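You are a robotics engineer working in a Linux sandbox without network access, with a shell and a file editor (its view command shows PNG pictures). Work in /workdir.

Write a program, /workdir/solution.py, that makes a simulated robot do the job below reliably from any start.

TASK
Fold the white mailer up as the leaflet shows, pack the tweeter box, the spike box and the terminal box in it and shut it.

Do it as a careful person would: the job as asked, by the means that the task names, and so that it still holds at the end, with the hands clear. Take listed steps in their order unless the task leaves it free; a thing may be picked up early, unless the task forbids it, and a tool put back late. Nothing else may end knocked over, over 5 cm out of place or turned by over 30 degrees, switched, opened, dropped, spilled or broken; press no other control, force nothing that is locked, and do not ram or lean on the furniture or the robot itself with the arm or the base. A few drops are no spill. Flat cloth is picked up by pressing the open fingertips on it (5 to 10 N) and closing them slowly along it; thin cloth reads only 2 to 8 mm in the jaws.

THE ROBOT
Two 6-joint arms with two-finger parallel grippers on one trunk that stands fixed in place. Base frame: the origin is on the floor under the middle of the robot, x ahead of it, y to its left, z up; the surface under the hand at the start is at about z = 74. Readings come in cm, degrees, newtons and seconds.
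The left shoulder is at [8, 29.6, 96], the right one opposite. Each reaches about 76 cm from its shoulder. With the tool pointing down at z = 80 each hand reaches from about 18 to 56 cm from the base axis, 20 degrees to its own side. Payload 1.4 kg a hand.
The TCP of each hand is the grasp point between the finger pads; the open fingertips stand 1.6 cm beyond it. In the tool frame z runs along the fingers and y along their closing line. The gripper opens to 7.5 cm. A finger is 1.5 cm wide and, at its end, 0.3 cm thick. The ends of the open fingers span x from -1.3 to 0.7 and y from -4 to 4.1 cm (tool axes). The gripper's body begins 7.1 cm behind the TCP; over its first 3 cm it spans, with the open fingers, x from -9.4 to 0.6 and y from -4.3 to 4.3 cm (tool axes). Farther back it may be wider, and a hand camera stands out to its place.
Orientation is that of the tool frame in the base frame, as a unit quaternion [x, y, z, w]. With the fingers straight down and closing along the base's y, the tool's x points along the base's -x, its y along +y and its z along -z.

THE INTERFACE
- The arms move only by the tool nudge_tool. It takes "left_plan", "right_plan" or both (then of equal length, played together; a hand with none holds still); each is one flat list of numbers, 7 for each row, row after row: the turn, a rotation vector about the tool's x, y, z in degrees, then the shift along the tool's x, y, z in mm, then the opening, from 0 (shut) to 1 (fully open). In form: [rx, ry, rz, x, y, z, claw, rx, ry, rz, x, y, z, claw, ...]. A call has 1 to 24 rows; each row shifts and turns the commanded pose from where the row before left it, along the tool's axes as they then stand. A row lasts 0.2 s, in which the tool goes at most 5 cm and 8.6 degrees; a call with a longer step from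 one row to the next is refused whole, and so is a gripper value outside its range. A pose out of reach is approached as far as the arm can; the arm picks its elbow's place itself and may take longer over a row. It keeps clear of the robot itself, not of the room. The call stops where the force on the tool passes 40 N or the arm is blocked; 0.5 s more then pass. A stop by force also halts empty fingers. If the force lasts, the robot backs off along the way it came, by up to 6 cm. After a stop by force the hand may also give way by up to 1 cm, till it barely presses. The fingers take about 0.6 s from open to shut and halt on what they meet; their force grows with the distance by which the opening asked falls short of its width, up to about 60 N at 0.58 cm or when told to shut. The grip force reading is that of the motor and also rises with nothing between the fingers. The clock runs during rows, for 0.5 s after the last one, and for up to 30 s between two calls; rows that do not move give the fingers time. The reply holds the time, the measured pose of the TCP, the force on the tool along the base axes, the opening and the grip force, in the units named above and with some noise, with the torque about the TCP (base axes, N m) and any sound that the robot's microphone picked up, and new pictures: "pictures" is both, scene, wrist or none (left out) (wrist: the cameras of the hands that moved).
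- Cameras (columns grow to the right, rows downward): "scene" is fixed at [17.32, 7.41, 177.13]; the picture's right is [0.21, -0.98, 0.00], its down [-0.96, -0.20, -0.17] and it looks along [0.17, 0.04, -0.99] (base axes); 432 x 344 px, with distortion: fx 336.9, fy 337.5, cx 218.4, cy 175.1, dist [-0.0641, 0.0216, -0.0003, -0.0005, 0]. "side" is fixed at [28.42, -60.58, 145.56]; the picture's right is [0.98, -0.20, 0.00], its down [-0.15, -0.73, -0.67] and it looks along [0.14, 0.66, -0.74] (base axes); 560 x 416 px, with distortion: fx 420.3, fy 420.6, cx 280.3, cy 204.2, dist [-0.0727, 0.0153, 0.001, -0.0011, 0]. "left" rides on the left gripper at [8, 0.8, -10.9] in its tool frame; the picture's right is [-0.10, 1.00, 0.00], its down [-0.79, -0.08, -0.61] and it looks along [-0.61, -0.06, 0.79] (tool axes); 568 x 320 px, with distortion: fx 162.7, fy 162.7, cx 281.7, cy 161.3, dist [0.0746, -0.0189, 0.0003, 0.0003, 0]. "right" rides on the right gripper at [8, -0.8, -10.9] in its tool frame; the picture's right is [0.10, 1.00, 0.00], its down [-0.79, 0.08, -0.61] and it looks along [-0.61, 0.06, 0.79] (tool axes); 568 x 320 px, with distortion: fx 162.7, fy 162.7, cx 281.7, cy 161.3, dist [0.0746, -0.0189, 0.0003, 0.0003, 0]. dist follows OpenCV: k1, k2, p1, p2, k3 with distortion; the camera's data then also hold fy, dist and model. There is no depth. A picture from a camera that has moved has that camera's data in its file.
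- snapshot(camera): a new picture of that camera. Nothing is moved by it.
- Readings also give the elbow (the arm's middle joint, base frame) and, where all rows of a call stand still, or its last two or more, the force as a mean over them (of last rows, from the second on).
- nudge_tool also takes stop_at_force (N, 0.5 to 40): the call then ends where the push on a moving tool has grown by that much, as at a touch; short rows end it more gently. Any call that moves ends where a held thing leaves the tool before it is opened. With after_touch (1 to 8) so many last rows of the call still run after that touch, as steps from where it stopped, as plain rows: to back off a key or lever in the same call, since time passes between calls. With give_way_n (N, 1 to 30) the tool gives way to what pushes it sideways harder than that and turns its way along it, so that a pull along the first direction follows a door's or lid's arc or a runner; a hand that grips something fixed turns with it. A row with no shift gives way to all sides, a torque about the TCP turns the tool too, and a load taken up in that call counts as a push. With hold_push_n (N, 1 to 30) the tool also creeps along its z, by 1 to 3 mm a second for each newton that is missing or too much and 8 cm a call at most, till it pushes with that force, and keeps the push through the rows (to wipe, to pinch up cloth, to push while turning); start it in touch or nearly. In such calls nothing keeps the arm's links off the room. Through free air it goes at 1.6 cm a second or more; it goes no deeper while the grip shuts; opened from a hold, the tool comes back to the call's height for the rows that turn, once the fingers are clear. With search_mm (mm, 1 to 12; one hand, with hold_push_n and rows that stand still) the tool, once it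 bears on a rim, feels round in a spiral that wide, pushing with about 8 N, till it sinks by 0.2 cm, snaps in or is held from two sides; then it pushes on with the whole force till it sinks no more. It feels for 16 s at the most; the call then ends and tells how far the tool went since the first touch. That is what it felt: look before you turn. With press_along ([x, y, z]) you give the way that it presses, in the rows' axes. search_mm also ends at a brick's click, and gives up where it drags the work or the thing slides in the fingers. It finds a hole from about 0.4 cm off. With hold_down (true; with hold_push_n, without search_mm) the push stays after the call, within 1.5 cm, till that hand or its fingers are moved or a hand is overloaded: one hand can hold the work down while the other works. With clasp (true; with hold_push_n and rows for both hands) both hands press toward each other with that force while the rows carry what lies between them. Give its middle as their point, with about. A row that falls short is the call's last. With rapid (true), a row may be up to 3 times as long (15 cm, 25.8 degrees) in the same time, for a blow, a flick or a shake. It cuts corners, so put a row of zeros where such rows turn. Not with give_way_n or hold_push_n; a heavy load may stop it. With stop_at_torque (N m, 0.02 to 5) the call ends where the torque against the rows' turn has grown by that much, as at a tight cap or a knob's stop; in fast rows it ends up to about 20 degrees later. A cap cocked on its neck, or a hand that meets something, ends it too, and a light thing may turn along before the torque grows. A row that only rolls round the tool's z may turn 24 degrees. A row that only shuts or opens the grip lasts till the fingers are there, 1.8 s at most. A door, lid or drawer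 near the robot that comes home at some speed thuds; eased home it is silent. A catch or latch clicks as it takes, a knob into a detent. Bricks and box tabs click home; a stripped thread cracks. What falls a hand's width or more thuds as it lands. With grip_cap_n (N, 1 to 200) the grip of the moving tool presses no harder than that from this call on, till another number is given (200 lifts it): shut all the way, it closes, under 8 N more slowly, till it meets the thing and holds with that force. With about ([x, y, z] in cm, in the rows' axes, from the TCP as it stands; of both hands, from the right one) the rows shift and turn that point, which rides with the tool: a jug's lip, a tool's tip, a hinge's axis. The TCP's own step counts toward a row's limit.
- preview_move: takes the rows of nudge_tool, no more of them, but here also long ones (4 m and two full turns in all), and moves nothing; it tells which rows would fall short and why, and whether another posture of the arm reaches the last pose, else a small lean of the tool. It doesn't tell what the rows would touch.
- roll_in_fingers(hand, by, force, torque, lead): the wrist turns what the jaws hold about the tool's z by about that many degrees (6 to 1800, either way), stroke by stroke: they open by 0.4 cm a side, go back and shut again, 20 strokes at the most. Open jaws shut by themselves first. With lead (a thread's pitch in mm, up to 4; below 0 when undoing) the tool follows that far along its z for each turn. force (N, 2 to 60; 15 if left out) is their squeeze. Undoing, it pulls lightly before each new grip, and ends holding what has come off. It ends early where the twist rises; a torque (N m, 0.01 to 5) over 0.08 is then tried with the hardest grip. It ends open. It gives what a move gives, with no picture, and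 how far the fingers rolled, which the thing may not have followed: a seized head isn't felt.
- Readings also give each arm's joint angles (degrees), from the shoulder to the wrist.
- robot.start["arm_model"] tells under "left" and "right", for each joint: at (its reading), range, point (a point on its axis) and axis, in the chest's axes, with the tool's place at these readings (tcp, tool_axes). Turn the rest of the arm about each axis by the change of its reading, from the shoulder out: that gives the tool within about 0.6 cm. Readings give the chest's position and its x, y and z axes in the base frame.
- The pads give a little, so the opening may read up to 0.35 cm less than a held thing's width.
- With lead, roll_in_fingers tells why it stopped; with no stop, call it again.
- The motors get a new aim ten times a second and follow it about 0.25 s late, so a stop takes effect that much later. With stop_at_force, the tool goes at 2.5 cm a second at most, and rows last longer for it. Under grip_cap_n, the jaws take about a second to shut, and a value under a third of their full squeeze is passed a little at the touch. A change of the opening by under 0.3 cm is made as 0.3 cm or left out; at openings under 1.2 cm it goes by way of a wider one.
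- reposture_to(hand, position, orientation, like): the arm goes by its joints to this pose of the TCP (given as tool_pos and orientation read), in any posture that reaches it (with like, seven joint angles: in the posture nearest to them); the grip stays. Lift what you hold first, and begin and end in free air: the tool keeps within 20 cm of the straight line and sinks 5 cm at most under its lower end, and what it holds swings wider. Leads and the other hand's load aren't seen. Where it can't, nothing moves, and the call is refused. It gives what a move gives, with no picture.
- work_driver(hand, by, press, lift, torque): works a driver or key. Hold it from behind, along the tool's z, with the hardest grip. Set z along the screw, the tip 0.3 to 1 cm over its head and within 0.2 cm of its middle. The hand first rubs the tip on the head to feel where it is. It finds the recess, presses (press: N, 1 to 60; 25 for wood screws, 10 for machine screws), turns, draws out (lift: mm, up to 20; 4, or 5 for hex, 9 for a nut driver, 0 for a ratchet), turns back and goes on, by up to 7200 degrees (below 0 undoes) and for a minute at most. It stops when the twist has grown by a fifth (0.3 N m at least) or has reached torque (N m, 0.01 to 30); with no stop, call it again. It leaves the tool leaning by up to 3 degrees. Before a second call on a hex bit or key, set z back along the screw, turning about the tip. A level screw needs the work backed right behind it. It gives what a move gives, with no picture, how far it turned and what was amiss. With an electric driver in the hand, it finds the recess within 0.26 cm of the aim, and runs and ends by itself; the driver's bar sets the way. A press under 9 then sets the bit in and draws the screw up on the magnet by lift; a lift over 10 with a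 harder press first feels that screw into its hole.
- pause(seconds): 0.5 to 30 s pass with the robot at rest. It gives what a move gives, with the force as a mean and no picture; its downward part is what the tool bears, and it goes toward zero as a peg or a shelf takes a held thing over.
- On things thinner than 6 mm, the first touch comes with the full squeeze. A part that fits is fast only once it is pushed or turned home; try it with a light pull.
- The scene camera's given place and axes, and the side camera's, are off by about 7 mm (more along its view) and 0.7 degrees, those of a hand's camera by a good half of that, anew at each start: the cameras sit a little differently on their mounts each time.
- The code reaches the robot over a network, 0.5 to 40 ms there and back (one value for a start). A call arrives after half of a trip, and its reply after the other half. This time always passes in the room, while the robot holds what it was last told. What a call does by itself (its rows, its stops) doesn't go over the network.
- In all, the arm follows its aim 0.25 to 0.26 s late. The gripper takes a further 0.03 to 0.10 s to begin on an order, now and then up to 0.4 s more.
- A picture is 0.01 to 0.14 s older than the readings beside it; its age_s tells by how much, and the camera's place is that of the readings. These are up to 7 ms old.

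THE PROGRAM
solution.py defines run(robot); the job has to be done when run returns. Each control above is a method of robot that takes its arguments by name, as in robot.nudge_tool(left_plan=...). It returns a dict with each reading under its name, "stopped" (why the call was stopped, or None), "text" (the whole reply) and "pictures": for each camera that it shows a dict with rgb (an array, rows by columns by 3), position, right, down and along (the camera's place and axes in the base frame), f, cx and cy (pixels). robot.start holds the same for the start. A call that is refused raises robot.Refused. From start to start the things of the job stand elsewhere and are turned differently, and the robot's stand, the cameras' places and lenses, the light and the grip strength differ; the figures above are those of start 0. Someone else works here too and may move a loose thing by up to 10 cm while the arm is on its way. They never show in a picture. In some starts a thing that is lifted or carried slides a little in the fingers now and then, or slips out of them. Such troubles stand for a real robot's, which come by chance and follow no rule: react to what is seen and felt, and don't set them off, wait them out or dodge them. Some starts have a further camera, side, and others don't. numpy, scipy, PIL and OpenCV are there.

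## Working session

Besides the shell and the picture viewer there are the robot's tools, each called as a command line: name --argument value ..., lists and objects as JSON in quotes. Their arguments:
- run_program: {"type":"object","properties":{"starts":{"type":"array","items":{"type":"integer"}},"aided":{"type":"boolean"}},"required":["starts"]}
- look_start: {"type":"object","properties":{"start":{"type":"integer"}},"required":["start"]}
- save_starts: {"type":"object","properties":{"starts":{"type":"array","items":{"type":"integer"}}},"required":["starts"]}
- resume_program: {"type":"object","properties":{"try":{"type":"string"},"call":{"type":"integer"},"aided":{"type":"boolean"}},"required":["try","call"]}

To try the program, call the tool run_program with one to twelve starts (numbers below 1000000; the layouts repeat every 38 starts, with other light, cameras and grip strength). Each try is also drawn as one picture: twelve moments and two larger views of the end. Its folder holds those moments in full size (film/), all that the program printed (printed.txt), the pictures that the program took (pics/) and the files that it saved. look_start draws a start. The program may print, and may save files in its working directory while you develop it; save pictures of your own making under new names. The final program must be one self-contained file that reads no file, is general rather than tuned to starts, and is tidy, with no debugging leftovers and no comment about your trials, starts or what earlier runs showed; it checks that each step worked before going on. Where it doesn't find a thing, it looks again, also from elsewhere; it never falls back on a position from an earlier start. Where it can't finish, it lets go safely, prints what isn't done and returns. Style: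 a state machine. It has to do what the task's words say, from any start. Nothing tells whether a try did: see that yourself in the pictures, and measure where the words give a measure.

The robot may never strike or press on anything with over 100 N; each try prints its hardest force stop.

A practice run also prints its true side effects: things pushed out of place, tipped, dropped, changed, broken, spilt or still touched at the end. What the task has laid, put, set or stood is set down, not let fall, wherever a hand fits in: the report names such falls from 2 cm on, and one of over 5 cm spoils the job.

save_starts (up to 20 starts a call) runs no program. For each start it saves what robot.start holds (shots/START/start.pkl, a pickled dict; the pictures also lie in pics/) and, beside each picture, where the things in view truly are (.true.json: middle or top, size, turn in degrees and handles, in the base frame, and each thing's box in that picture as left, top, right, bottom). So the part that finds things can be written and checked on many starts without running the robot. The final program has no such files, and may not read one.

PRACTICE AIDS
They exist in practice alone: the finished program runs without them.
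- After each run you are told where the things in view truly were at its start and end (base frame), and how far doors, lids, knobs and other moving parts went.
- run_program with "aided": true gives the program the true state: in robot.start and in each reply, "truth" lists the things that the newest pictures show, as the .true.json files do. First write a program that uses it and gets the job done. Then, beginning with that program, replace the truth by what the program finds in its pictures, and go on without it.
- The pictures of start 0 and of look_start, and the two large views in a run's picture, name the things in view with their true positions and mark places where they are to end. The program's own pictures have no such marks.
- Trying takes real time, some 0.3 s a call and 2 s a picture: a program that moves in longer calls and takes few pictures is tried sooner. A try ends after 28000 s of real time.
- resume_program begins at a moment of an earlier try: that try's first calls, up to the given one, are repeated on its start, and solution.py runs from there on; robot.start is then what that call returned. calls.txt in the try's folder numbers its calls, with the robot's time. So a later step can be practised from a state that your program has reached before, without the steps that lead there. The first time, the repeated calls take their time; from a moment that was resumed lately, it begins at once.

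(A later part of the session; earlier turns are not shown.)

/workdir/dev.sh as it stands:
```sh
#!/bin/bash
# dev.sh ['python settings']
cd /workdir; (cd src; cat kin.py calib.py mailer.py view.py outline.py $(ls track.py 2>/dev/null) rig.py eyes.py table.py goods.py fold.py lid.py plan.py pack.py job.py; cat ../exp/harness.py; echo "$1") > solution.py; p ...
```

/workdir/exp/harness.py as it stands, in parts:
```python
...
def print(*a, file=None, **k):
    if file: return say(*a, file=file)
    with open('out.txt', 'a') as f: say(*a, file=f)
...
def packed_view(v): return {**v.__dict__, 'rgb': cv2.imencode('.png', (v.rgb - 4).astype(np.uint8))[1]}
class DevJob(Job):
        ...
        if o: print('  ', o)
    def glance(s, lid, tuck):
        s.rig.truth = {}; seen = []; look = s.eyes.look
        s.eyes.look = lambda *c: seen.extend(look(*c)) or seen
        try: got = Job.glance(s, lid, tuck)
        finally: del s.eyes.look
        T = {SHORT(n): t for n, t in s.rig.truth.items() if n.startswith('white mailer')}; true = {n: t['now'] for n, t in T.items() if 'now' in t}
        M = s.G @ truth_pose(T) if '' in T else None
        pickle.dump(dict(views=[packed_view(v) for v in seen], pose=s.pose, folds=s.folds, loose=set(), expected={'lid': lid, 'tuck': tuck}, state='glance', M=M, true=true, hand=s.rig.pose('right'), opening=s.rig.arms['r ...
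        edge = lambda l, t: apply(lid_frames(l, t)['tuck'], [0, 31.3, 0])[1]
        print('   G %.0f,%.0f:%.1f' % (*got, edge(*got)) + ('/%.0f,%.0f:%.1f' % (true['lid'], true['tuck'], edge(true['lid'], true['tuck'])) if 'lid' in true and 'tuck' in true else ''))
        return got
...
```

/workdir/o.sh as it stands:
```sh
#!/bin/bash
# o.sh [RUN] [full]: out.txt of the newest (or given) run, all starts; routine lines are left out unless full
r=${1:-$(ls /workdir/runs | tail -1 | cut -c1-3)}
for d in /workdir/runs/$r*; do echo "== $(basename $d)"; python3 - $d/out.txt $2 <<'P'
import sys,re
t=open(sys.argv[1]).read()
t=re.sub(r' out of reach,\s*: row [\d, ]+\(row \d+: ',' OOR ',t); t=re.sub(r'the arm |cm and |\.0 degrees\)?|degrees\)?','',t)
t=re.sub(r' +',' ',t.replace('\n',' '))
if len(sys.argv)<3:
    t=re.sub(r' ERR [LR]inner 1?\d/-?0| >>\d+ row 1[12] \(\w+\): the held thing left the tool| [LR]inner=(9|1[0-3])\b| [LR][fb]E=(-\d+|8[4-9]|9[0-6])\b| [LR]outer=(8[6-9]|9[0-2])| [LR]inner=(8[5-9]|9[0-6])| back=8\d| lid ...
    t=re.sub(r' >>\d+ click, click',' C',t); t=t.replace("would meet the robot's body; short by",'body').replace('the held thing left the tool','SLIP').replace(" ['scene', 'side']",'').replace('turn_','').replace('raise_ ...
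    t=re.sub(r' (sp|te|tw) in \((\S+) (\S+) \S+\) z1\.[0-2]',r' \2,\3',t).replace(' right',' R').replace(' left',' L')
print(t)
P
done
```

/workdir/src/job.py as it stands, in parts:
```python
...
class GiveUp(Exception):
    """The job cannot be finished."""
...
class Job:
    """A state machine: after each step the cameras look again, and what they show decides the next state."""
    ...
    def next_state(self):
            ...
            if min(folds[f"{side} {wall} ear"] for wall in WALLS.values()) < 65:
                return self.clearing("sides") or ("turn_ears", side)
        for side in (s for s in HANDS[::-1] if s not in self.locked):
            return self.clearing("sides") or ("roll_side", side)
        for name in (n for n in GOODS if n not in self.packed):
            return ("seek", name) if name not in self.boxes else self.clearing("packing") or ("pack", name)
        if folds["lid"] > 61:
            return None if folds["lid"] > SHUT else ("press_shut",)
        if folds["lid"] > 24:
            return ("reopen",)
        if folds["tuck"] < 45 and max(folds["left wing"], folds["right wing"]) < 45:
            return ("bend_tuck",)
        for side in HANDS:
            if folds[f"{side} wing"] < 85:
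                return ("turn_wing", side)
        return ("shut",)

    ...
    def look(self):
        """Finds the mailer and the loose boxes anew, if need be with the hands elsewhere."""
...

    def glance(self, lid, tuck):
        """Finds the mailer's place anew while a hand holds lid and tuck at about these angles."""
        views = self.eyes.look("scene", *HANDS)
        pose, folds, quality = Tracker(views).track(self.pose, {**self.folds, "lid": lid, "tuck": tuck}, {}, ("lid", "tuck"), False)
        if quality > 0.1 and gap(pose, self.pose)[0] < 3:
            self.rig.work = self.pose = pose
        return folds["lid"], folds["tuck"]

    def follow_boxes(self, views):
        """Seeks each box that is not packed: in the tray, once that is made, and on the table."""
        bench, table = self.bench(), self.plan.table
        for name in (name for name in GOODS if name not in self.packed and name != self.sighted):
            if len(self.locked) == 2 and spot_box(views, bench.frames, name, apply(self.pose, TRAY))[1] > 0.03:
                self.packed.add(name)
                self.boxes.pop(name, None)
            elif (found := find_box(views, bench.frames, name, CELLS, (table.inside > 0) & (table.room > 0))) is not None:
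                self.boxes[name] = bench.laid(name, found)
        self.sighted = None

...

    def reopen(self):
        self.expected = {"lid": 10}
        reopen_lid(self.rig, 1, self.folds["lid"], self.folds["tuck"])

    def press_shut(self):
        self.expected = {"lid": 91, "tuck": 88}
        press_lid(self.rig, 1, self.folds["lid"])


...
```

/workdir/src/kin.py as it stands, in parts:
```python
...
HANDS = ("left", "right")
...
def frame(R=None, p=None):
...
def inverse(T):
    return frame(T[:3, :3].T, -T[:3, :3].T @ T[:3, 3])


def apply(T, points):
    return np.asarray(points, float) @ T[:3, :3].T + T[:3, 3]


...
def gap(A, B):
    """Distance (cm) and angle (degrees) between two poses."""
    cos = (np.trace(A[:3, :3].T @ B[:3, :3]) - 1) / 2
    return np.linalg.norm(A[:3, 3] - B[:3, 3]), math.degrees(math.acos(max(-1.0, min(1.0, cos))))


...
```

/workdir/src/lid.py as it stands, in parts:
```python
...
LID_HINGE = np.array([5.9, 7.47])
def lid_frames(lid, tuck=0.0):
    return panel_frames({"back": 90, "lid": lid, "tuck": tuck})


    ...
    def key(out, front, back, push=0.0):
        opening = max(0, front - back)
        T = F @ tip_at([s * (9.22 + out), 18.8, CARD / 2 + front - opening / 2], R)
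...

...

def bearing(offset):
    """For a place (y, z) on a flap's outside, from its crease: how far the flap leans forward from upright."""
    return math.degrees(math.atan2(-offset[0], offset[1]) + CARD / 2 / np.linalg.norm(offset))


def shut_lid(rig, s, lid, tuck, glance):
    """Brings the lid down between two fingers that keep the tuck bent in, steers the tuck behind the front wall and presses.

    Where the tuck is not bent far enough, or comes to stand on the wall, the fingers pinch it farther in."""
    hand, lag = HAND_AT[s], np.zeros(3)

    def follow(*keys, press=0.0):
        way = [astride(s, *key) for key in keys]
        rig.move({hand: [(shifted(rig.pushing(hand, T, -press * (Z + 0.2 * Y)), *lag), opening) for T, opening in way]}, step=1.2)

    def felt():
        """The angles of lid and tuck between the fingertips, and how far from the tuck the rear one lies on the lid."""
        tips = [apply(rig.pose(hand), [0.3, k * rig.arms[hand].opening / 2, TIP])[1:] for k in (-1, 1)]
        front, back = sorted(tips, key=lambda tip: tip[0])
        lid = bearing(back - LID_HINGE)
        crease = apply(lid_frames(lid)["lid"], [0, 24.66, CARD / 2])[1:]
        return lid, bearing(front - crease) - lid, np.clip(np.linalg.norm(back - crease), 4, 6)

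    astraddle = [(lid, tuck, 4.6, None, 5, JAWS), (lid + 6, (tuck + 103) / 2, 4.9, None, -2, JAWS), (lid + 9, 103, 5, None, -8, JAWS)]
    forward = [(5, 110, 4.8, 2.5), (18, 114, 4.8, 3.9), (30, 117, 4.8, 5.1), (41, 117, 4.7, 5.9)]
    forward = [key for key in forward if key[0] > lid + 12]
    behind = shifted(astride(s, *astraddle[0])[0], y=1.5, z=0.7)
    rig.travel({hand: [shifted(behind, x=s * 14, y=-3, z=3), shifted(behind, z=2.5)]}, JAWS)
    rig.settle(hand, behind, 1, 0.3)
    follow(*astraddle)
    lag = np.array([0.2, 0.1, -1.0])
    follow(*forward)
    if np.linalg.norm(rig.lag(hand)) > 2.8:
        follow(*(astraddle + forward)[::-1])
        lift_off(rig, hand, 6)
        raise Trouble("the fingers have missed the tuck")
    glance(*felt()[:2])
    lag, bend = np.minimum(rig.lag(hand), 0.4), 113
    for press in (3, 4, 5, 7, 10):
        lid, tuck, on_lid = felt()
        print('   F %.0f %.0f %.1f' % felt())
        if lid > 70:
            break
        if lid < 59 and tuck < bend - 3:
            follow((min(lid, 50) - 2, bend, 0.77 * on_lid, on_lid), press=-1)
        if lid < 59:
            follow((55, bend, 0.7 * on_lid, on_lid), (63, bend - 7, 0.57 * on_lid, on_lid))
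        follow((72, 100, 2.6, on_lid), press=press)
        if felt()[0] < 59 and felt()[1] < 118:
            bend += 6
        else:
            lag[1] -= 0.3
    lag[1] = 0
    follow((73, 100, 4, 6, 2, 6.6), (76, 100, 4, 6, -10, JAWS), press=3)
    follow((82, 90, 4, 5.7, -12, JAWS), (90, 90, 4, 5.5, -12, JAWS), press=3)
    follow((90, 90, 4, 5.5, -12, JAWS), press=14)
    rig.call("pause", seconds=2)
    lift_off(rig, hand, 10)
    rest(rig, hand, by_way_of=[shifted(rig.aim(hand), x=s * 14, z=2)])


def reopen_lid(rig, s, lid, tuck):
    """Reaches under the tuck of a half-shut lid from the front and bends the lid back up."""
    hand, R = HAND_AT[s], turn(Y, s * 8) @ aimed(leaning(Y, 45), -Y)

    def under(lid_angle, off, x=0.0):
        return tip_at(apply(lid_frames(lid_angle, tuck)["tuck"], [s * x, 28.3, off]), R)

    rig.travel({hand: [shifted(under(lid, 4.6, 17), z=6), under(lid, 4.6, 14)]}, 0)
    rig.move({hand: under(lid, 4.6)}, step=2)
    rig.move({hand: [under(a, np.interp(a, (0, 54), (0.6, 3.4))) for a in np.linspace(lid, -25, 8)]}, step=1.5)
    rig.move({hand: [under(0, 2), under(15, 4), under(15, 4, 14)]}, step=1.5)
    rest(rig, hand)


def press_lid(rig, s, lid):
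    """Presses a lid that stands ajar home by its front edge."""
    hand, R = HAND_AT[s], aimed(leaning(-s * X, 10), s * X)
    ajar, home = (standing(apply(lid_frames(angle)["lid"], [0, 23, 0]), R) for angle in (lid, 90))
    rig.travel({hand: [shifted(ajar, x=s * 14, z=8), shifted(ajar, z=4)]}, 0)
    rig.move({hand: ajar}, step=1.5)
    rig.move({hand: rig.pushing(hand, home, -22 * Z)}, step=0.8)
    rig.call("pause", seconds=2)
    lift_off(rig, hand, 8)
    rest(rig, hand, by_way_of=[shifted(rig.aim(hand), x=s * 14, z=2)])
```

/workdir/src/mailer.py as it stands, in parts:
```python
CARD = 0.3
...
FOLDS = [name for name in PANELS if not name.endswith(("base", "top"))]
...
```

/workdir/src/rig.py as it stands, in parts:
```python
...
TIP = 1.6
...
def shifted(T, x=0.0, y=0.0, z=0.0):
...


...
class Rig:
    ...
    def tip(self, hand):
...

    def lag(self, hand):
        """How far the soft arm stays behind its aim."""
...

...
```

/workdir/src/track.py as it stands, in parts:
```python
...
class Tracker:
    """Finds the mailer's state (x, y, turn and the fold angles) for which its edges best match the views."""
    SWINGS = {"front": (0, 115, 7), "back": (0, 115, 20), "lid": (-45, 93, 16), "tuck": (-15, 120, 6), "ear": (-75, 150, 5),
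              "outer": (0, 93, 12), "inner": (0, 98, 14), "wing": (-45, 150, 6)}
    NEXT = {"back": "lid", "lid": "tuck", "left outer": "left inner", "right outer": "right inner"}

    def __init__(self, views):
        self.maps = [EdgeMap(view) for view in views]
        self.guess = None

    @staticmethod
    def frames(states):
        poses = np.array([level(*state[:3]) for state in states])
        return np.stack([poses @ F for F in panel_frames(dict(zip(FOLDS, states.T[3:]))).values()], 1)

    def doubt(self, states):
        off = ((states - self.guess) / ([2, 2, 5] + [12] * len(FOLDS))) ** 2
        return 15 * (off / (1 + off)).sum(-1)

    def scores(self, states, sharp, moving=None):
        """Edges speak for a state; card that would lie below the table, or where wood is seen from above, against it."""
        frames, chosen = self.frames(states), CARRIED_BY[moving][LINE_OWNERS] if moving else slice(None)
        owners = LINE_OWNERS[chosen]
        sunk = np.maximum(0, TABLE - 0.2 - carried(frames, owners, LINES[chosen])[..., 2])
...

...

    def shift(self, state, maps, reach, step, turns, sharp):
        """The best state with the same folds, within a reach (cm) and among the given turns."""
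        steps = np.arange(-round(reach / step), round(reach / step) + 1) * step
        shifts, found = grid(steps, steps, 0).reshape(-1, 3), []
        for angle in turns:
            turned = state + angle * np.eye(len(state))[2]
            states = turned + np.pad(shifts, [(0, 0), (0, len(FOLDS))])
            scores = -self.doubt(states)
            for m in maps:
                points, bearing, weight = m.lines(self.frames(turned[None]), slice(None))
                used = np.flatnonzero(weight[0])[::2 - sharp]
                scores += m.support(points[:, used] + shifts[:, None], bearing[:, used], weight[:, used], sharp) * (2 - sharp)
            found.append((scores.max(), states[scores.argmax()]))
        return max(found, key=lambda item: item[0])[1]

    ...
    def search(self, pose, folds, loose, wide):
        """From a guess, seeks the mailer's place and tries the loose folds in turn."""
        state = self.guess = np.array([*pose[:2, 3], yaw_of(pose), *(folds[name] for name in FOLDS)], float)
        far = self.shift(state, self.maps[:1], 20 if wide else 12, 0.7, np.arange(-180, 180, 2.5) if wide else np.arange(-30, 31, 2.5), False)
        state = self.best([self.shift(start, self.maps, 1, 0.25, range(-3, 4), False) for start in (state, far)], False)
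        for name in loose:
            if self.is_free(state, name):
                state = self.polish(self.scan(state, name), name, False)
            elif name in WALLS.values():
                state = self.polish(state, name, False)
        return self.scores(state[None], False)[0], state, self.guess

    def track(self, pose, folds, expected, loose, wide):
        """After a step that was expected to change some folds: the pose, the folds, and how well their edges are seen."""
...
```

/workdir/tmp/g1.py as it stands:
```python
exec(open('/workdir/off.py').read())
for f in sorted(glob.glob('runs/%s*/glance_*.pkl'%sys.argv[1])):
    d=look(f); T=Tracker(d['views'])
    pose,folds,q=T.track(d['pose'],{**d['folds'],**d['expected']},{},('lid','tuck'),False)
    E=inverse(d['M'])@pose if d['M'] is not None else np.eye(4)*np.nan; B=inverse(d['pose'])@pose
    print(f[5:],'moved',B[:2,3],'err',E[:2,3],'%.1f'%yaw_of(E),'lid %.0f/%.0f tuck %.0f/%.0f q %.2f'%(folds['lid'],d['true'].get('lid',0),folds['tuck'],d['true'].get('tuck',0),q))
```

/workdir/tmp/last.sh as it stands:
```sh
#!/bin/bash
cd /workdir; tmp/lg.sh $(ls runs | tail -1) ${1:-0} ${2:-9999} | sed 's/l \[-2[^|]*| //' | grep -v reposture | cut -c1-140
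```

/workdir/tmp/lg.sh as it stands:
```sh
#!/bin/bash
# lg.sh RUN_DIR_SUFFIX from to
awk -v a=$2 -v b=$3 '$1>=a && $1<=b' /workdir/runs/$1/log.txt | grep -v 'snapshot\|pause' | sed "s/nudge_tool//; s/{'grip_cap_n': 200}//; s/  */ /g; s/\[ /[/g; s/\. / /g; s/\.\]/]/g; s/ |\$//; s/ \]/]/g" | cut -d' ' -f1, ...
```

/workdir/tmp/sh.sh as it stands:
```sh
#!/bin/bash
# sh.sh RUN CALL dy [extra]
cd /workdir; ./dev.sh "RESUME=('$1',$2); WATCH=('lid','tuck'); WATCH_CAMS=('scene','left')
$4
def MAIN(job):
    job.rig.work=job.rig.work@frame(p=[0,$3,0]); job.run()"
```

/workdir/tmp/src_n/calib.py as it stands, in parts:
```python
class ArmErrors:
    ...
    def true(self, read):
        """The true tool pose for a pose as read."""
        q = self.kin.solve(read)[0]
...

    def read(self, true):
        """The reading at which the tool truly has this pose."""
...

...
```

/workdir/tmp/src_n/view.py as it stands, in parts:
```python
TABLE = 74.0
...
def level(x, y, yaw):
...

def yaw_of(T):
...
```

resume_program --try "117_start64" --call 626 --aided true

```text
start 64: the program ran to its end; ended at 988 s after 30 calls; force stops 0; side effects: none; picture: runs/120_start64/film.png
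truly, at the start (base frame, cm): white mailer middle [27.1, 9.8, 74.1], turned -94.0 degrees; tweeter box middle [24.7, 43.1, 74.9], turned -5.0 degrees; white mailer inside top [27.5, 9.8, 74.3], turned -94.0 degrees; spike box middle [33.2, -30.6, 74.8], turned -93.0 degrees; terminal box middle [35.9, -16.9, 74.8], turned 94.0 degrees; white mailer right outer wall middle [26.2, -4.2, 74.1], turned to -0.0 degrees (shut 90.0, open 0.0); white mailer right wall top middle [25.9, -8.1, 74.1], turned to 0.0 degrees (shut 90.0, open 0.0); white mailer right inner wall middle [25.7, -12.0, 74.1], turned to 0.0 degrees (shut 90.0, open 0.0); white mailer right back ear middle [35.7, -3.4, 74.1], turned to 0.0 degrees (shut 90.0, open 0.0); white mailer right front ear middle [16.9, -2.2, 74.1], turned to -0.0 degrees (shut 90.0, open 0.0); white mailer back wall middle [36.6, 9.2, 74.1], turned to -0.0 degrees (shut 90.0, open 0.0); white mailer left outer wall middle [28.0, 23.8, 74.1], turned to -0.0 degrees (shut 90.0, open 0.0); white mailer right lid wing middle [45.2, -3.3, 74.1], turned to 0.0 degrees (shut 90.0, open 0.0); white mailer front wall middle [17.6, 10.4, 74.1], turned to -0.0 degrees (shut 90.0, open 0.0); white mailer left wall top middle [28.2, 27.8, 74.1], turned to 0.0 degrees (shut 90.0, open 0.0); white mailer left back ear middle [37.3, 21.8, 74.1], turned to 0.0 degrees (shut 90.0, open 0.0)
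truly, at the end (base frame, cm): white mailer middle [47.1, 14.9, 74.1], turned -125.0 degrees; tweeter box middle [47.4, 14.8, 75.2], turned -126.0 degrees; white mailer inside top [47.4, 14.6, 74.3], turned -125.0 degrees; spike box middle [50.4, 19.7, 75.1], turned 145.0 degrees; terminal box middle [43.9, 10.2, 75.1], turned -35.0 degrees; white mailer tuck flap middle [42.8, 17.9, 89.9], turned to 45.1 degrees (shut 90.0, open 0.0); white mailer front wall middle [42.3, 18.2, 77.8], turned to 90.8 degrees (shut 90.0, open 0.0); white mailer left lid wing middle [52.4, 22.3, 83.8], turned to 91.0 degrees (shut 90.0, open 0.0); white mailer lid middle [48.7, 13.7, 85.6], turned to 43.5 degrees (shut 90.0, open 0.0); white mailer left wall top middle [52.8, 23.1, 81.5], turned to 78.9 degrees (shut 90.0, open 0.0); white mailer left inner wall middle [52.6, 22.8, 78.0], turned to 100.4 degrees (shut 90.0, open 0.0); white mailer left outer wall middle [53.0, 23.3, 77.8], turned to 89.7 degrees (shut 90.0, open 0.0); white mailer right lid wing middle [41.9, 7.4, 83.8], turned to 92.9 degrees (shut 90.0, open 0.0); white mailer right wall top middle [41.3, 6.7, 81.5], turned to 78.0 degrees (shut 90.0, open 0.0); white mailer right inner wall middle [41.5, 7.0, 78.0], turned to 101.3 degrees (shut 90.0, open 0.0); white mailer right outer wall middle [41.1, 6.4, 77.8], turned to 89.7 degrees (shut 90.0, open 0.0)
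truly, parts that move: white mailer right outer wall turns from 90 (shut) to 0 (open) degrees: -0 at the start, -0 to 89.7 on the way, 89.7 at the end; white mailer right wall top turns from 90 (shut) to 0 (open) degrees: 0 at the start, 0 to 78.1 on the way, 78 at the end; white mailer right inner wall turns from 90 (shut) to 0 (open) degrees: 0 at the start, 0 to 101.3 on the way, 101.3 at the end; white mailer right back ear turns from 90 (shut) to 0 (open) degrees: 0 at the start, 0 to 0 on the way, 0 at the end; white mailer right front ear turns from 90 (shut) to 0 (open) degrees: -0 at the start, -0 to -0 on the way, -0 at the end; white mailer back wall turns from 90 (shut) to 0 (open) degrees: -0 at the start, -0 to 91 on the way, 89.6 at the end; white mailer left outer wall turns from 90 (shut) to 0 (open) degrees: -0 at the start, -0 to 89.7 on the way, 89.7 at the end; white mailer right lid wing turns from 90 (shut) to 0 (open) degrees: 0 at the start, 0 to 93.3 on the way, 92.9 at the end
GIVE UP reopen failed again and again
```

```bash
cd /workdir; tmp/last.sh | head -22; ./o.sh
```

```text
627 r [13.9 -6.7 9.1] z [-6 45] aim [14 -6.6 9.1] F [0 -0 1] g 0.0 | lid=54 tuck=42
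629 r [0.5 -6.9 8.9] z [-5 45] aim [-0 -6.6 9.1] F [2 -0 -0] g 0.0 | lid=53 tuck=46 M(-5.9 1.9 -18)
631 r [0.1 9.1 21.2] z [-6 45] aim [-0 9.2 21.2] F [2 -2 -2] g 0.0 | lid=44 tuck=46 M(-7.2 2.1 -20)
633 r [14.1 -2.2 17.3] z [-6 45] aim [14 -2.2 17.3] F [-1 2 0] g 0.0 | lid=44 tuck=46 M(-7.2 2.1 -20)
635 r [29.2 -6.3 19.3] z [-0 10] aim [29.2 -6.1 19.4] F [1 -2 -1] g 0.0 | lid=44 tuck=46 M(-7.2 2.1 -20)
642 r [14.3 -6.2 11] z [-6 45] aim [14 -5.8 11.3] F [1 1 0] g 0.0 | lid=44 tuck=46 M(0.3 -0.1 -1)
644 r [0.6 -6.2 11] z [-5 45] aim [-0 -5.8 11.3] F [4 -0 -1] g 0.0 | lid=44 tuck=47 M(-6.3 2.0 -15)
646 r [0.1 9 21.2] z [-6 45] aim [-0 9.1 21.1] F [3 -1 -2] g 0.0 | lid=44 tuck=45 M(-7.2 2.1 -17)
648 r [14 -2.4 17] z [-6 45] aim [14 -2.2 17.1] F [-2 0 0] g 0.0 | lid=44 tuck=45 M(-7.2 2.1 -17)
650 r [37.7 4.2 19.1] z [-4 9] aim [37.4 4.4 19.4] F [-1 -1 -1] g 0.0 | lid=44 tuck=45 M(-7.2 2.1 -18)
== 120_start64
#626 reopen lid=44 Rwing=103 moved to (43.0 7.8 -108) ERR Lwing 112/91 ERR Rwing 103/93 #641 reopen Rwing=93 moved to (47.1 14.0 -125) ERR Lwing 113/91 GIVE UP reopen failed again and again t=988 real 58 
```

```bash
cd /workdir; python3 - <<'P'
t=open('src/lid.py').read()
a=t.index('def reopen_lid'); b=t.index('def press_lid')
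open('tmp/reopen.py','w').write(t[a:b])
t=t[:a]+t[b:]
t=t.replace("    forward = [key for key in forward if key[0] > lid + 12]\n","")
a=t.index('    glance(*felt'); b=t.index('    lag[1] = 0\n')
t=t[:a]+'''    bend = 113
    for press in (3, 4, 5, 7, 10):
        for _ in range(3 if felt()[0] < 59 else 0):
            glance(*felt()[:2])
            lag, (lid, tuck, on_lid) = np.clip(rig.lag(hand), -1.2, 0.4), felt()
            print('   F %.0f %.0f %.1f' % felt())
            if tuck > bend - 3.5:
                break
            follow((min(lid, 48) - 2, bend + 1, 0.77 * on_lid, on_lid), press=-1)
        lid, tuck, on_lid = felt()
        if lid < 59:
            follow((55, bend, 0.7 * on_lid, on_lid), (63, bend - 7, 0.57 * on_lid, on_lid))
        follow((72, 100, 2.6, on_lid), press=press)
        lid, tuck, on_lid = felt()
        if lid > 70:
            break
        if lid < 59 and tuck < 118:
            bend = max(bend, tuck) + 5
        else:
            lag[1] -= 0.3
'''+t[b:]
open('src/lid.py','w').write(t)
t=open('src/job.py').read()
t=t.replace('''        if folds["lid"] > 24:
            return ("reopen",)
''','''        if folds["lid"] > 24:
            raise GiveUp("the tuck has come down outside the front wall")
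''')
a=t.index('    def reopen(self)'); b=t.index('    def press_shut')
t=t[:a]+t[b:]
open('src/job.py','w').write(t)
P
tmp/sh.sh 104_start64 580 -1.1
```

```text
(no output)
```

resume_program --try "104_start64" --call 580 --aided true

```text
start 64: the program ran to its end; ended at 962 s after 57 calls; force stops 0; side effects: none; picture: runs/121_start64/film.png
truly, at the start (base frame, cm): white mailer middle [27.1, 9.8, 74.1], turned -94.0 degrees; tweeter box middle [24.7, 43.1, 74.9], turned -5.0 degrees; white mailer inside top [27.5, 9.8, 74.3], turned -94.0 degrees; spike box middle [33.2, -30.6, 74.8], turned -93.0 degrees; terminal box middle [35.9, -16.9, 74.8], turned 94.0 degrees; white mailer right outer wall middle [26.2, -4.2, 74.1], turned to -0.0 degrees (shut 90.0, open 0.0); white mailer right wall top middle [25.9, -8.1, 74.1], turned to 0.0 degrees (shut 90.0, open 0.0); white mailer right inner wall middle [25.7, -12.0, 74.1], turned to 0.0 degrees (shut 90.0, open 0.0); white mailer right back ear middle [35.7, -3.4, 74.1], turned to 0.0 degrees (shut 90.0, open 0.0); white mailer right front ear middle [16.9, -2.2, 74.1], turned to -0.0 degrees (shut 90.0, open 0.0); white mailer back wall middle [36.6, 9.2, 74.1], turned to -0.0 degrees (shut 90.0, open 0.0); white mailer left outer wall middle [28.0, 23.8, 74.1], turned to -0.0 degrees (shut 90.0, open 0.0); white mailer right lid wing middle [45.2, -3.3, 74.1], turned to 0.0 degrees (shut 90.0, open 0.0); white mailer front wall middle [17.6, 10.4, 74.1], turned to -0.0 degrees (shut 90.0, open 0.0); white mailer left wall top middle [28.2, 27.8, 74.1], turned to 0.0 degrees (shut 90.0, open 0.0); white mailer left back ear middle [37.3, 21.8, 74.1], turned to 0.0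 degrees (shut 90.0, open 0.0)
truly, at the end (base frame, cm): white mailer middle [42.7, 1.2, 74.1], turned -86.0 degrees; tweeter box middle [42.9, 1.3, 75.2], turned -87.0 degrees; white mailer inside top [43.1, 1.2, 74.3], turned -86.0 degrees; spike box middle [42.2, 7.1, 75.1], turned -176.0 degrees; terminal box middle [43.3, -4.5, 75.1], turned 4.0 degrees; white mailer left wall top middle [41.9, 11.2, 81.5], turned to 78.8 degrees (shut 90.0, open 0.0); white mailer left lid wing middle [41.5, 10.3, 82.5], turned to 91.3 degrees (shut 90.0, open 0.0); white mailer right wall top middle [43.4, -8.8, 81.5], turned to 78.0 degrees (shut 90.0, open 0.0); white mailer right lid wing middle [42.8, -7.9, 82.5], turned to 93.3 degrees (shut 90.0, open 0.0); white mailer left outer wall middle [41.9, 11.5, 77.8], turned to 89.7 degrees (shut 90.0, open 0.0); white mailer right outer wall middle [43.4, -9.1, 77.8], turned to 89.7 degrees (shut 90.0, open 0.0); white mailer right inner wall middle [43.4, -8.4, 78.0], turned to 101.3 degrees (shut 90.0, open 0.0); white mailer tuck flap middle [35.8, 0.7, 87.7], turned to 41.3 degrees (shut 90.0, open 0.0); red plug middle [43.8, -50.6, 74.7], turned -90.0 degrees; white mailer lid middle [43.7, 1.3, 84.8], turned to 53.9 degrees (shut 90.0, open 0.0); red lead middle [31.4, -53.0, 74.3]
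truly, parts that move: white mailer right outer wall turns from 90 (shut) to 0 (open) degrees: -0 at the start, -0 to 89.7 on the way, 89.7 at the end; white mailer right wall top turns from 90 (shut) to 0 (open) degrees: 0 at the start, 0 to 78.6 on the way, 78 at the end; white mailer right inner wall turns from 90 (shut) to 0 (open) degrees: 0 at the start, 0 to 101.3 on the way, 101.3 at the end; white mailer right back ear turns from 90 (shut) to 0 (open) degrees: 0 at the start, 0 to 0 on the way, 0 at the end; white mailer right front ear turns from 90 (shut) to 0 (open) degrees: -0 at the start, -0 to 89.5 on the way, 89.5 at the end; white mailer back wall turns from 90 (shut) to 0 (open) degrees: -0 at the start, -0 to 91.1 on the way, 91 at the end; white mailer left outer wall turns from 90 (shut) to 0 (open) degrees: -0 at the start, -0 to 89.7 on the way, 89.7 at the end; white mailer right lid wing turns from 90 (shut) to 0 (open) degrees: 0 at the start, 0 to 93.5 on the way, 93.3 at the end
GIVE UP the tuck has come down outside the front wall
```

```bash
cd /workdir; tmp/last.sh | tail -n +3 | head -10; ./o.sh
```

```text
587 r [1.3 4.5 18.3] z [-19 -3] aim [1.2 4.8 17.5] F [1 -1 2] g 7.5 | lid=10 tuck=85 M(0.2 1.2 -1)
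590 r [1.2 -1.1 12] z [-16 -1] aim [1.4 -0.5 10.9] F [-2 2 3] g 6.0 | lid=53 tuck=86 M(0.2 1.2 -1)
597 r [1.2 -1.3 11.9] z [-16 2] aim [1.2 -0.6 11.7] F [0 -1 2] g 4.8 | lid=57 tuck=80 M(-0.3 1.7 3)
604 r [1.1 -1.5 13.2] z [-16 2] aim [1 -0.7 12.9] F [1 -1 1] g 4.2 | lid=53 tuck=70 M(-0.2 1.6 1)
611 r [1.3 -2.2 10.9] z [-15 7] aim [1.1 -2.3 10.4] F [1 0 2] g 4.3 | lid=66 tuck=61 M(0.3 2.4 -0)
614 r [1.3 -2.9 8.4] z [-14 17] aim [1.9 -4.2 7.6] F [-2 2 1] g 4.6 | lid=80 tuck=53 M(0.3 2.4 -0)
617 r [1.5 -3.5 8.9] z [-14 -10] aim [1.5 -3.6 8.5] F [1 -1 3] g 7.5 | lid=85 tuck=53 M(0.4 2.6 0)
620 r [1.3 -3.6 8.7] z [-14 -11] aim [1.5 -4.3 7.3] F [-1 1 7] g 7.5 | lid=86 tuck=45 M(0.4 2.6 0)
623 r [1.4 -3.8 8.4] z [-14 -11] aim [2.9 -6.5 4.3] F [-0 -1 15] g 7.5 | lid=87 tuck=38 M(0.4 2.6 0)
627 r [1.6 -3.6 18.4] z [-14 -10] aim [1.4 -3.8 18.3] F [1 -1 -0] g 7.5 | lid=54 tuck=41 M(0.4 2.5 0)
== 121_start64
#580 shut G 42,106:-5.4/53,85:-7.8 F 54 89 4.7 G 57,82:-8.2/57,80:-8.4 F 54 100 4.2 G 64,108:-5.4/53,70:-8.9 F 40 118 4.2 lid=41 tuck=77 Lwing=99 POSE ERR (-0.4 -2.6 -1) ERR tuck 77/41 ERR lid 41/54 GIVE UP the tuck has come down outside the front wall t=962 real 84 
```

```bash
cd /workdir; for r in 109 110 111 112 113 114 115 117 121; do python3 tmp/g1.py $r; done 2>&1 | cut -c1-150
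```

```text
109_start64/glance_593.pkl moved [ 0.15 -0.  ] err [-0.08 -0.1 ] 0.7 lid 49/47 tuck 81/81 q 0.19
110_start64/glance_593.pkl moved [0.35 0.1 ] err [ 0.29 -0.  ] 0.3 lid 41/48 tuck 86/82 q 0.12
110_start64/glance_603.pkl moved [0.05 0.05] err [-0.1  -0.13] 1.3 lid 61/60 tuck 84/84 q 0.19
110_start64/glance_610.pkl moved [-0.04  0.1 ] err [-0.24 -0.12] 1.6 lid 67/66 tuck 72/73 q 0.21
110_start64/glance_617.pkl moved [-0.07  0.16] err [-0.21 -0.27] 0.9 lid 70/69 tuck 68/69 q 0.25
110_start64/glance_624.pkl moved [-0.09  0.07] err [-0.29 -0.11] 0.7 lid 72/71 tuck 66/68 q 0.26
111_start64/glance_596.pkl moved [0. 0.] err [ 0.34 -0.  ] 0.5 lid 41/50 tuck 107/93 q 0.11
111_start64/glance_606.pkl moved [ 0.19 -0.95] err [-0.73 -4.67] -9.5 lid 33/63 tuck 120/59 q 0.06
111_start64/glance_616.pkl moved [ 0.09 -0.8 ] err [-0.68 -4.33] -11.4 lid 41/62 tuck 114/55 q 0.05
112_start64/glance_596.pkl moved [0. 0.] err [0.39 0.05] -0.5 lid 42/48 tuck 118/102 q 0.14
113_start64/glance_596.pkl moved [0. 0.] err [0.04 0.1 ] -0.1 lid 72/43 tuck 127/118 q 0.15
114_start64/glance_596.pkl moved [0. 0.] err [-0.01 -0.1 ] 0.3 lid 43/41 tuck 114/113 q 0.19
115_start64/glance_596.pkl moved [ 0.05 -0.  ] err [-0.01 -0.05] 0.9 lid 47/48 tuck 111/115 q 0.17
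117_start64/glance_596.pkl moved [0. 0.] err [-0.11 -0.05] 0.9 lid 57/55 tuck 86/86 q 0.20
117_start64/glance_642.pkl moved [-0.02  1.45] err [-0.32 -0.5 ] -5.2 lid 53/74 tuck 119/50 q 0.05
117_start64/glance_685.pkl moved [-0.22  0.87] err [-0.64 -0.98] -3.5 lid 62/75 tuck 36/49 q 0.10
121_start64/glance_596.pkl moved [-0.4  -0.05] err [ 0.04 -0.05] 0.7 lid 56/53 tuck 85/85 q 0.20
121_start64/glance_603.pkl moved [0.02 0.6 ] err [-0.15 -0.02] 1.1 lid 60/57 tuck 79/80 q 0.22
121_start64/glance_610.pkl moved [-0.04  0.1 ] err [-0.39 -2.27] 0.5 lid 64/53 tuck 107/70 q 0.10
```

```bash
cd /workdir; python3 - <<'P'
t=open('src/lid.py').read()
a=t.index('def bearing('); b=t.index('def shut_lid')
t=t[:a]+'''def between_the_fingers(T, opening):
    """For a hand astride lid and tuck: the angles of both, and how far from the tuck the rear fingertip lies on the lid."""
    def bearing(offset):
        return math.degrees(math.atan2(-offset[0], offset[1]) + CARD / 2 / np.linalg.norm(offset))

    front, back = sorted((apply(T, [0.3, k * opening / 2, TIP])[1:] for k in (-1, 1)), key=lambda tip: tip[0])
    lid = bearing(back - LID_HINGE)
    crease = apply(lid_frames(lid)["lid"], [0, 24.66, CARD / 2])[1:]
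    return lid, bearing(front - crease) - lid, np.clip(np.linalg.norm(back - crease), 4, 6)


'''+t[b:]
a=t.index('    def felt():'); b=t.index('    astraddle = [')
t=t[:a]+'''    def felt(slid=0.0):
        return between_the_fingers(shifted(rig.pose(hand), y=-slid), rig.arms[hand].opening)

'''+t[b:]
t=t.replace("glance(*felt()[:2])","glance({slid: felt(slid)[:2] for slid in np.arange(-1, 2.5, 0.1)})")
open('src/lid.py','w').write(t)
t=open('src/job.py').read()
a=t.index('    def glance'); b=t.index('    def follow_boxes')
t=t[:a]+'''    def glance(self, held):
        """Finds the mailer's place anew in mid-step, given the angles at which lid and tuck are held for each way it may have slid."""
        tracker = Tracker(self.eyes.look("scene", *HANDS))
        pose, folds = tracker.likeliest([(self.pose @ level(0, slid, 0) @ frame(p=-TABLE * Z), {**self.folds, "lid": lid, "tuck": tuck})
                                         for slid, (lid, tuck) in held.items()])
        pose, folds, quality = tracker.track(pose, folds, {}, ("lid", "tuck"), False)
        if quality > 0.11 and gap(pose, self.pose)[0] < 3:
            self.rig.work = self.pose = pose
        return folds["lid"], folds["tuck"], quality

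'''.replace("self.pose @ level(0, slid, 0) @ frame(p=-TABLE * Z)","self.pose @ frame(p=slid * Y)")+t[b:]
open('src/job.py','w').write(t)
t=open('src/track.py').read()
t=t.replace('''        state = self.guess = np.array([*pose[:2, 3], yaw_of(pose), *(folds[name] for name in FOLDS)], float)
''','''        state = self.guess = self.state(pose, folds)
''')
t=t.replace('''    @staticmethod
    def frames(states):''','''    @staticmethod
    def state(pose, folds):
        return np.array([*pose[:2, 3], yaw_of(pose), *(folds[name] for name in FOLDS)], float)

    @staticmethod
    def frames(states):''')
t=t.replace('''    def shift(self, state, maps,''','''    def likeliest(self, guesses):
        """The best of several pairs of pose and folds."""
        self.guess = np.array([self.state(*guess) for guess in guesses])
        return guesses[self.scores(self.guess, False).argmax()]

    def shift(self, state, maps,''')
open('src/track.py','w').write(t)
t=open('exp/harness.py').read()
t=t.replace("def glance(s, lid, tuck):","def glance(s, held):").replace("try: got = Job.glance(s, lid, tuck)","lid, tuck = list(held.values())[10]; before = s.pose\n        try: *got, q = Job.glance(s, held)")
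t=t.replace("pickle.dump(dict(views=[packed_view(v) for v in seen], pose=s.pose,","pickle.dump(dict(views=[packed_view(v) for v in seen], pose=before,")
t=t.replace("print('   G %.0f,%.0f:%.1f' % (*got, edge(*got)) + ('/%.0f,%.0f:%.1f' % (true['lid'], true['tuck'], edge(true['lid'], true['tuck']))","print('   G%.1f q%.2f %.0f,%.0f' % ((inverse(before) @ s.pose)[1, 3], q, *got) + ('/%.0f,%.0f' % (true['lid'], true['tuck'])")
open('exp/harness.py','w').write(t)
P
cat > tmp/g1.py <<'P'
exec(open('/workdir/off.py').read())
for r in sys.argv[1:]:
  for f in sorted(glob.glob('runs/%s*/glance_*.pkl'%r)):
    d=look(f); T=Tracker(d['views']); H=d['pose']@d['hand']; out=''
    for off in (0,-0.8):
        P=d['M']@frame(p=[0.15,off,0])
        held={s:between_the_fingers(shifted(inverse(P)@H,y=-s),d['opening'])[:2] for s in np.arange(-1,2.5,.1)}
        p0,f0=T.likeliest([(P@frame(p=s*Y),{**d['folds'],'lid':l,'tuck':t}) for s,(l,t) in held.items()])
        pose,folds,q=T.track(p0,f0,{},('lid','tuck'),False)
        E=inverse(d['M'])@pose; fl=between_the_fingers(inverse(pose)@H,d['opening'])
        out+=' | seed %.1f err %s %.1f seen %.0f,%.0f felt %.0f,%.0f q %.2f'%((inverse(d['M'])@p0)[1,3],E[:2,3].round(1),yaw_of(E),folds['lid'],folds['tuck'],fl[0],fl[1],q)
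    print(f[5:8],f[-7:-4],'%.0f,%.0f'%(d['true'].get('lid',0),d['true'].get('tuck',0)),out)
P
python3 tmp/g1.py 109 110 111 112 113 114 115 117 121 2>&1 | cut -c1-170
```

```text
109 593 47,81  | seed -0.0 err [-0.1 -0.1] 0.7 seen 49,82 felt 46,85 q 0.20 | seed 0.0 err [-0.1 -0.1] 0.7 seen 49,82 felt 46,85 q 0.20
110 593 48,82  | seed 0.0 err [-0.1 -0.1] 0.5 seen 50,83 felt 47,86 q 0.20 | seed 0.0 err [-0.1 -0.1] 0.5 seen 50,83 felt 47,86 q 0.20
110 603 60,84  | seed 0.1 err [ 0.1 -0.1] 1.0 seen 62,84 felt 60,89 q 0.18 | seed 0.1 err [ 0.1 -0.1] 1.0 seen 62,84 felt 60,89 q 0.18
110 610 66,73  | seed 0.0 err [-0.1 -0.2] 1.0 seen 67,73 felt 66,78 q 0.20 | seed 0.0 err [-0.1 -0.2] 1.0 seen 67,73 felt 66,78 q 0.20
110 617 69,69  | seed -0.1 err [-0.2 -0.3] 0.8 seen 70,69 felt 70,73 q 0.25 | seed -0.1 err [-0.2 -0.3] 0.8 seen 70,69 felt 70,73 q 0.25
110 624 71,68  | seed -0.1 err [-0.3 -0.1] 1.0 seen 72,66 felt 72,66 q 0.26 | seed -0.1 err [-0.3 -0.1] 1.0 seen 72,66 felt 72,66 q 0.26
111 596 50,93  | seed 0.0 err [-0.2 -0. ] 0.7 seen 52,92 felt 50,96 q 0.20 | seed 0.0 err [-0.2 -0. ] 0.7 seen 52,92 felt 50,96 q 0.20
111 606 63,59  | seed 0.0 err [-0.3 -0.2] 0.6 seen 65,59 felt 63,63 q 0.24 | seed 0.0 err [-0.3 -0.2] 0.6 seen 65,59 felt 63,63 q 0.24
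111 616 62,55  | seed -0.0 err [-0.4 -0.2] 1.0 seen 62,56 felt 61,59 q 0.21 | seed -0.0 err [-0.4 -0.2] 1.0 seen 62,56 felt 61,59 q 0.21
112 596 48,102  | seed 0.0 err [-0.  -0.1] 0.4 seen 51,102 felt 49,106 q 0.19 | seed 0.0 err [-0.  -0.1] 0.4 seen 51,102 felt 49,106 q 0.19
113 596 43,118  | seed 0.2 err [-0. -0.] 0.8 seen 44,117 felt 41,120 q 0.19 | seed 0.2 err [-0. -0.] 0.8 seen 44,117 felt 41,120 q 0.19
114 596 41,113  | seed 0.0 err [-0.  -0.1] 0.4 seen 43,113 felt 41,115 q 0.19 | seed 0.0 err [-0.  -0.1] 0.4 seen 43,113 felt 41,115 q 0.19
115 596 48,115  | seed 0.1 err [-0. -0.] 0.6 seen 50,114 felt 47,118 q 0.20 | seed 0.1 err [-0. -0.] 0.6 seen 50,114 felt 47,118 q 0.20
117 596 55,86  | seed 0.0 err [-0.2 -0. ] 1.0 seen 57,86 felt 55,90 q 0.20 | seed 0.0 err [-0.2 -0. ] 1.0 seen 57,86 felt 55,90 q 0.20
117 642 74,50  | seed 0.0 err [-0.3 -2.9] -1.0 seen 66,84 felt 46,128 q 0.11 | seed 0.0 err [-0.3 -2.9] -1.0 seen 66,84 felt 46,128 q 0.11
117 685 75,49  | seed 0.0 err [-0.5 -0. ] 0.6 seen 64,86 felt 63,91 q 0.11 | seed 0.0 err [-0.5 -0. ] 0.6 seen 64,86 felt 63,91 q 0.11
121 596 53,85  | seed 0.1 err [-0.2 -0.1] 1.1 seen 55,85 felt 53,91 q 0.20 | seed 0.1 err [-0.2 -0.1] 1.1 seen 55,85 felt 53,91 q 0.20
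121 603 57,80  | seed 0.1 err [-0.2 -0.1] 1.2 seen 59,80 felt 57,88 q 0.21 | seed 0.1 err [-0.2 -0.1] 1.2 seen 59,80 felt 57,88 q 0.21
121 610 53,70  | seed 0.0 err [-0.2 -0.1] 0.8 seen 54,71 felt 52,78 q 0.21 | seed -0.0 err [-0.2 -0.1] 0.8 seen 54,71 felt 52,78 q 0.21
```

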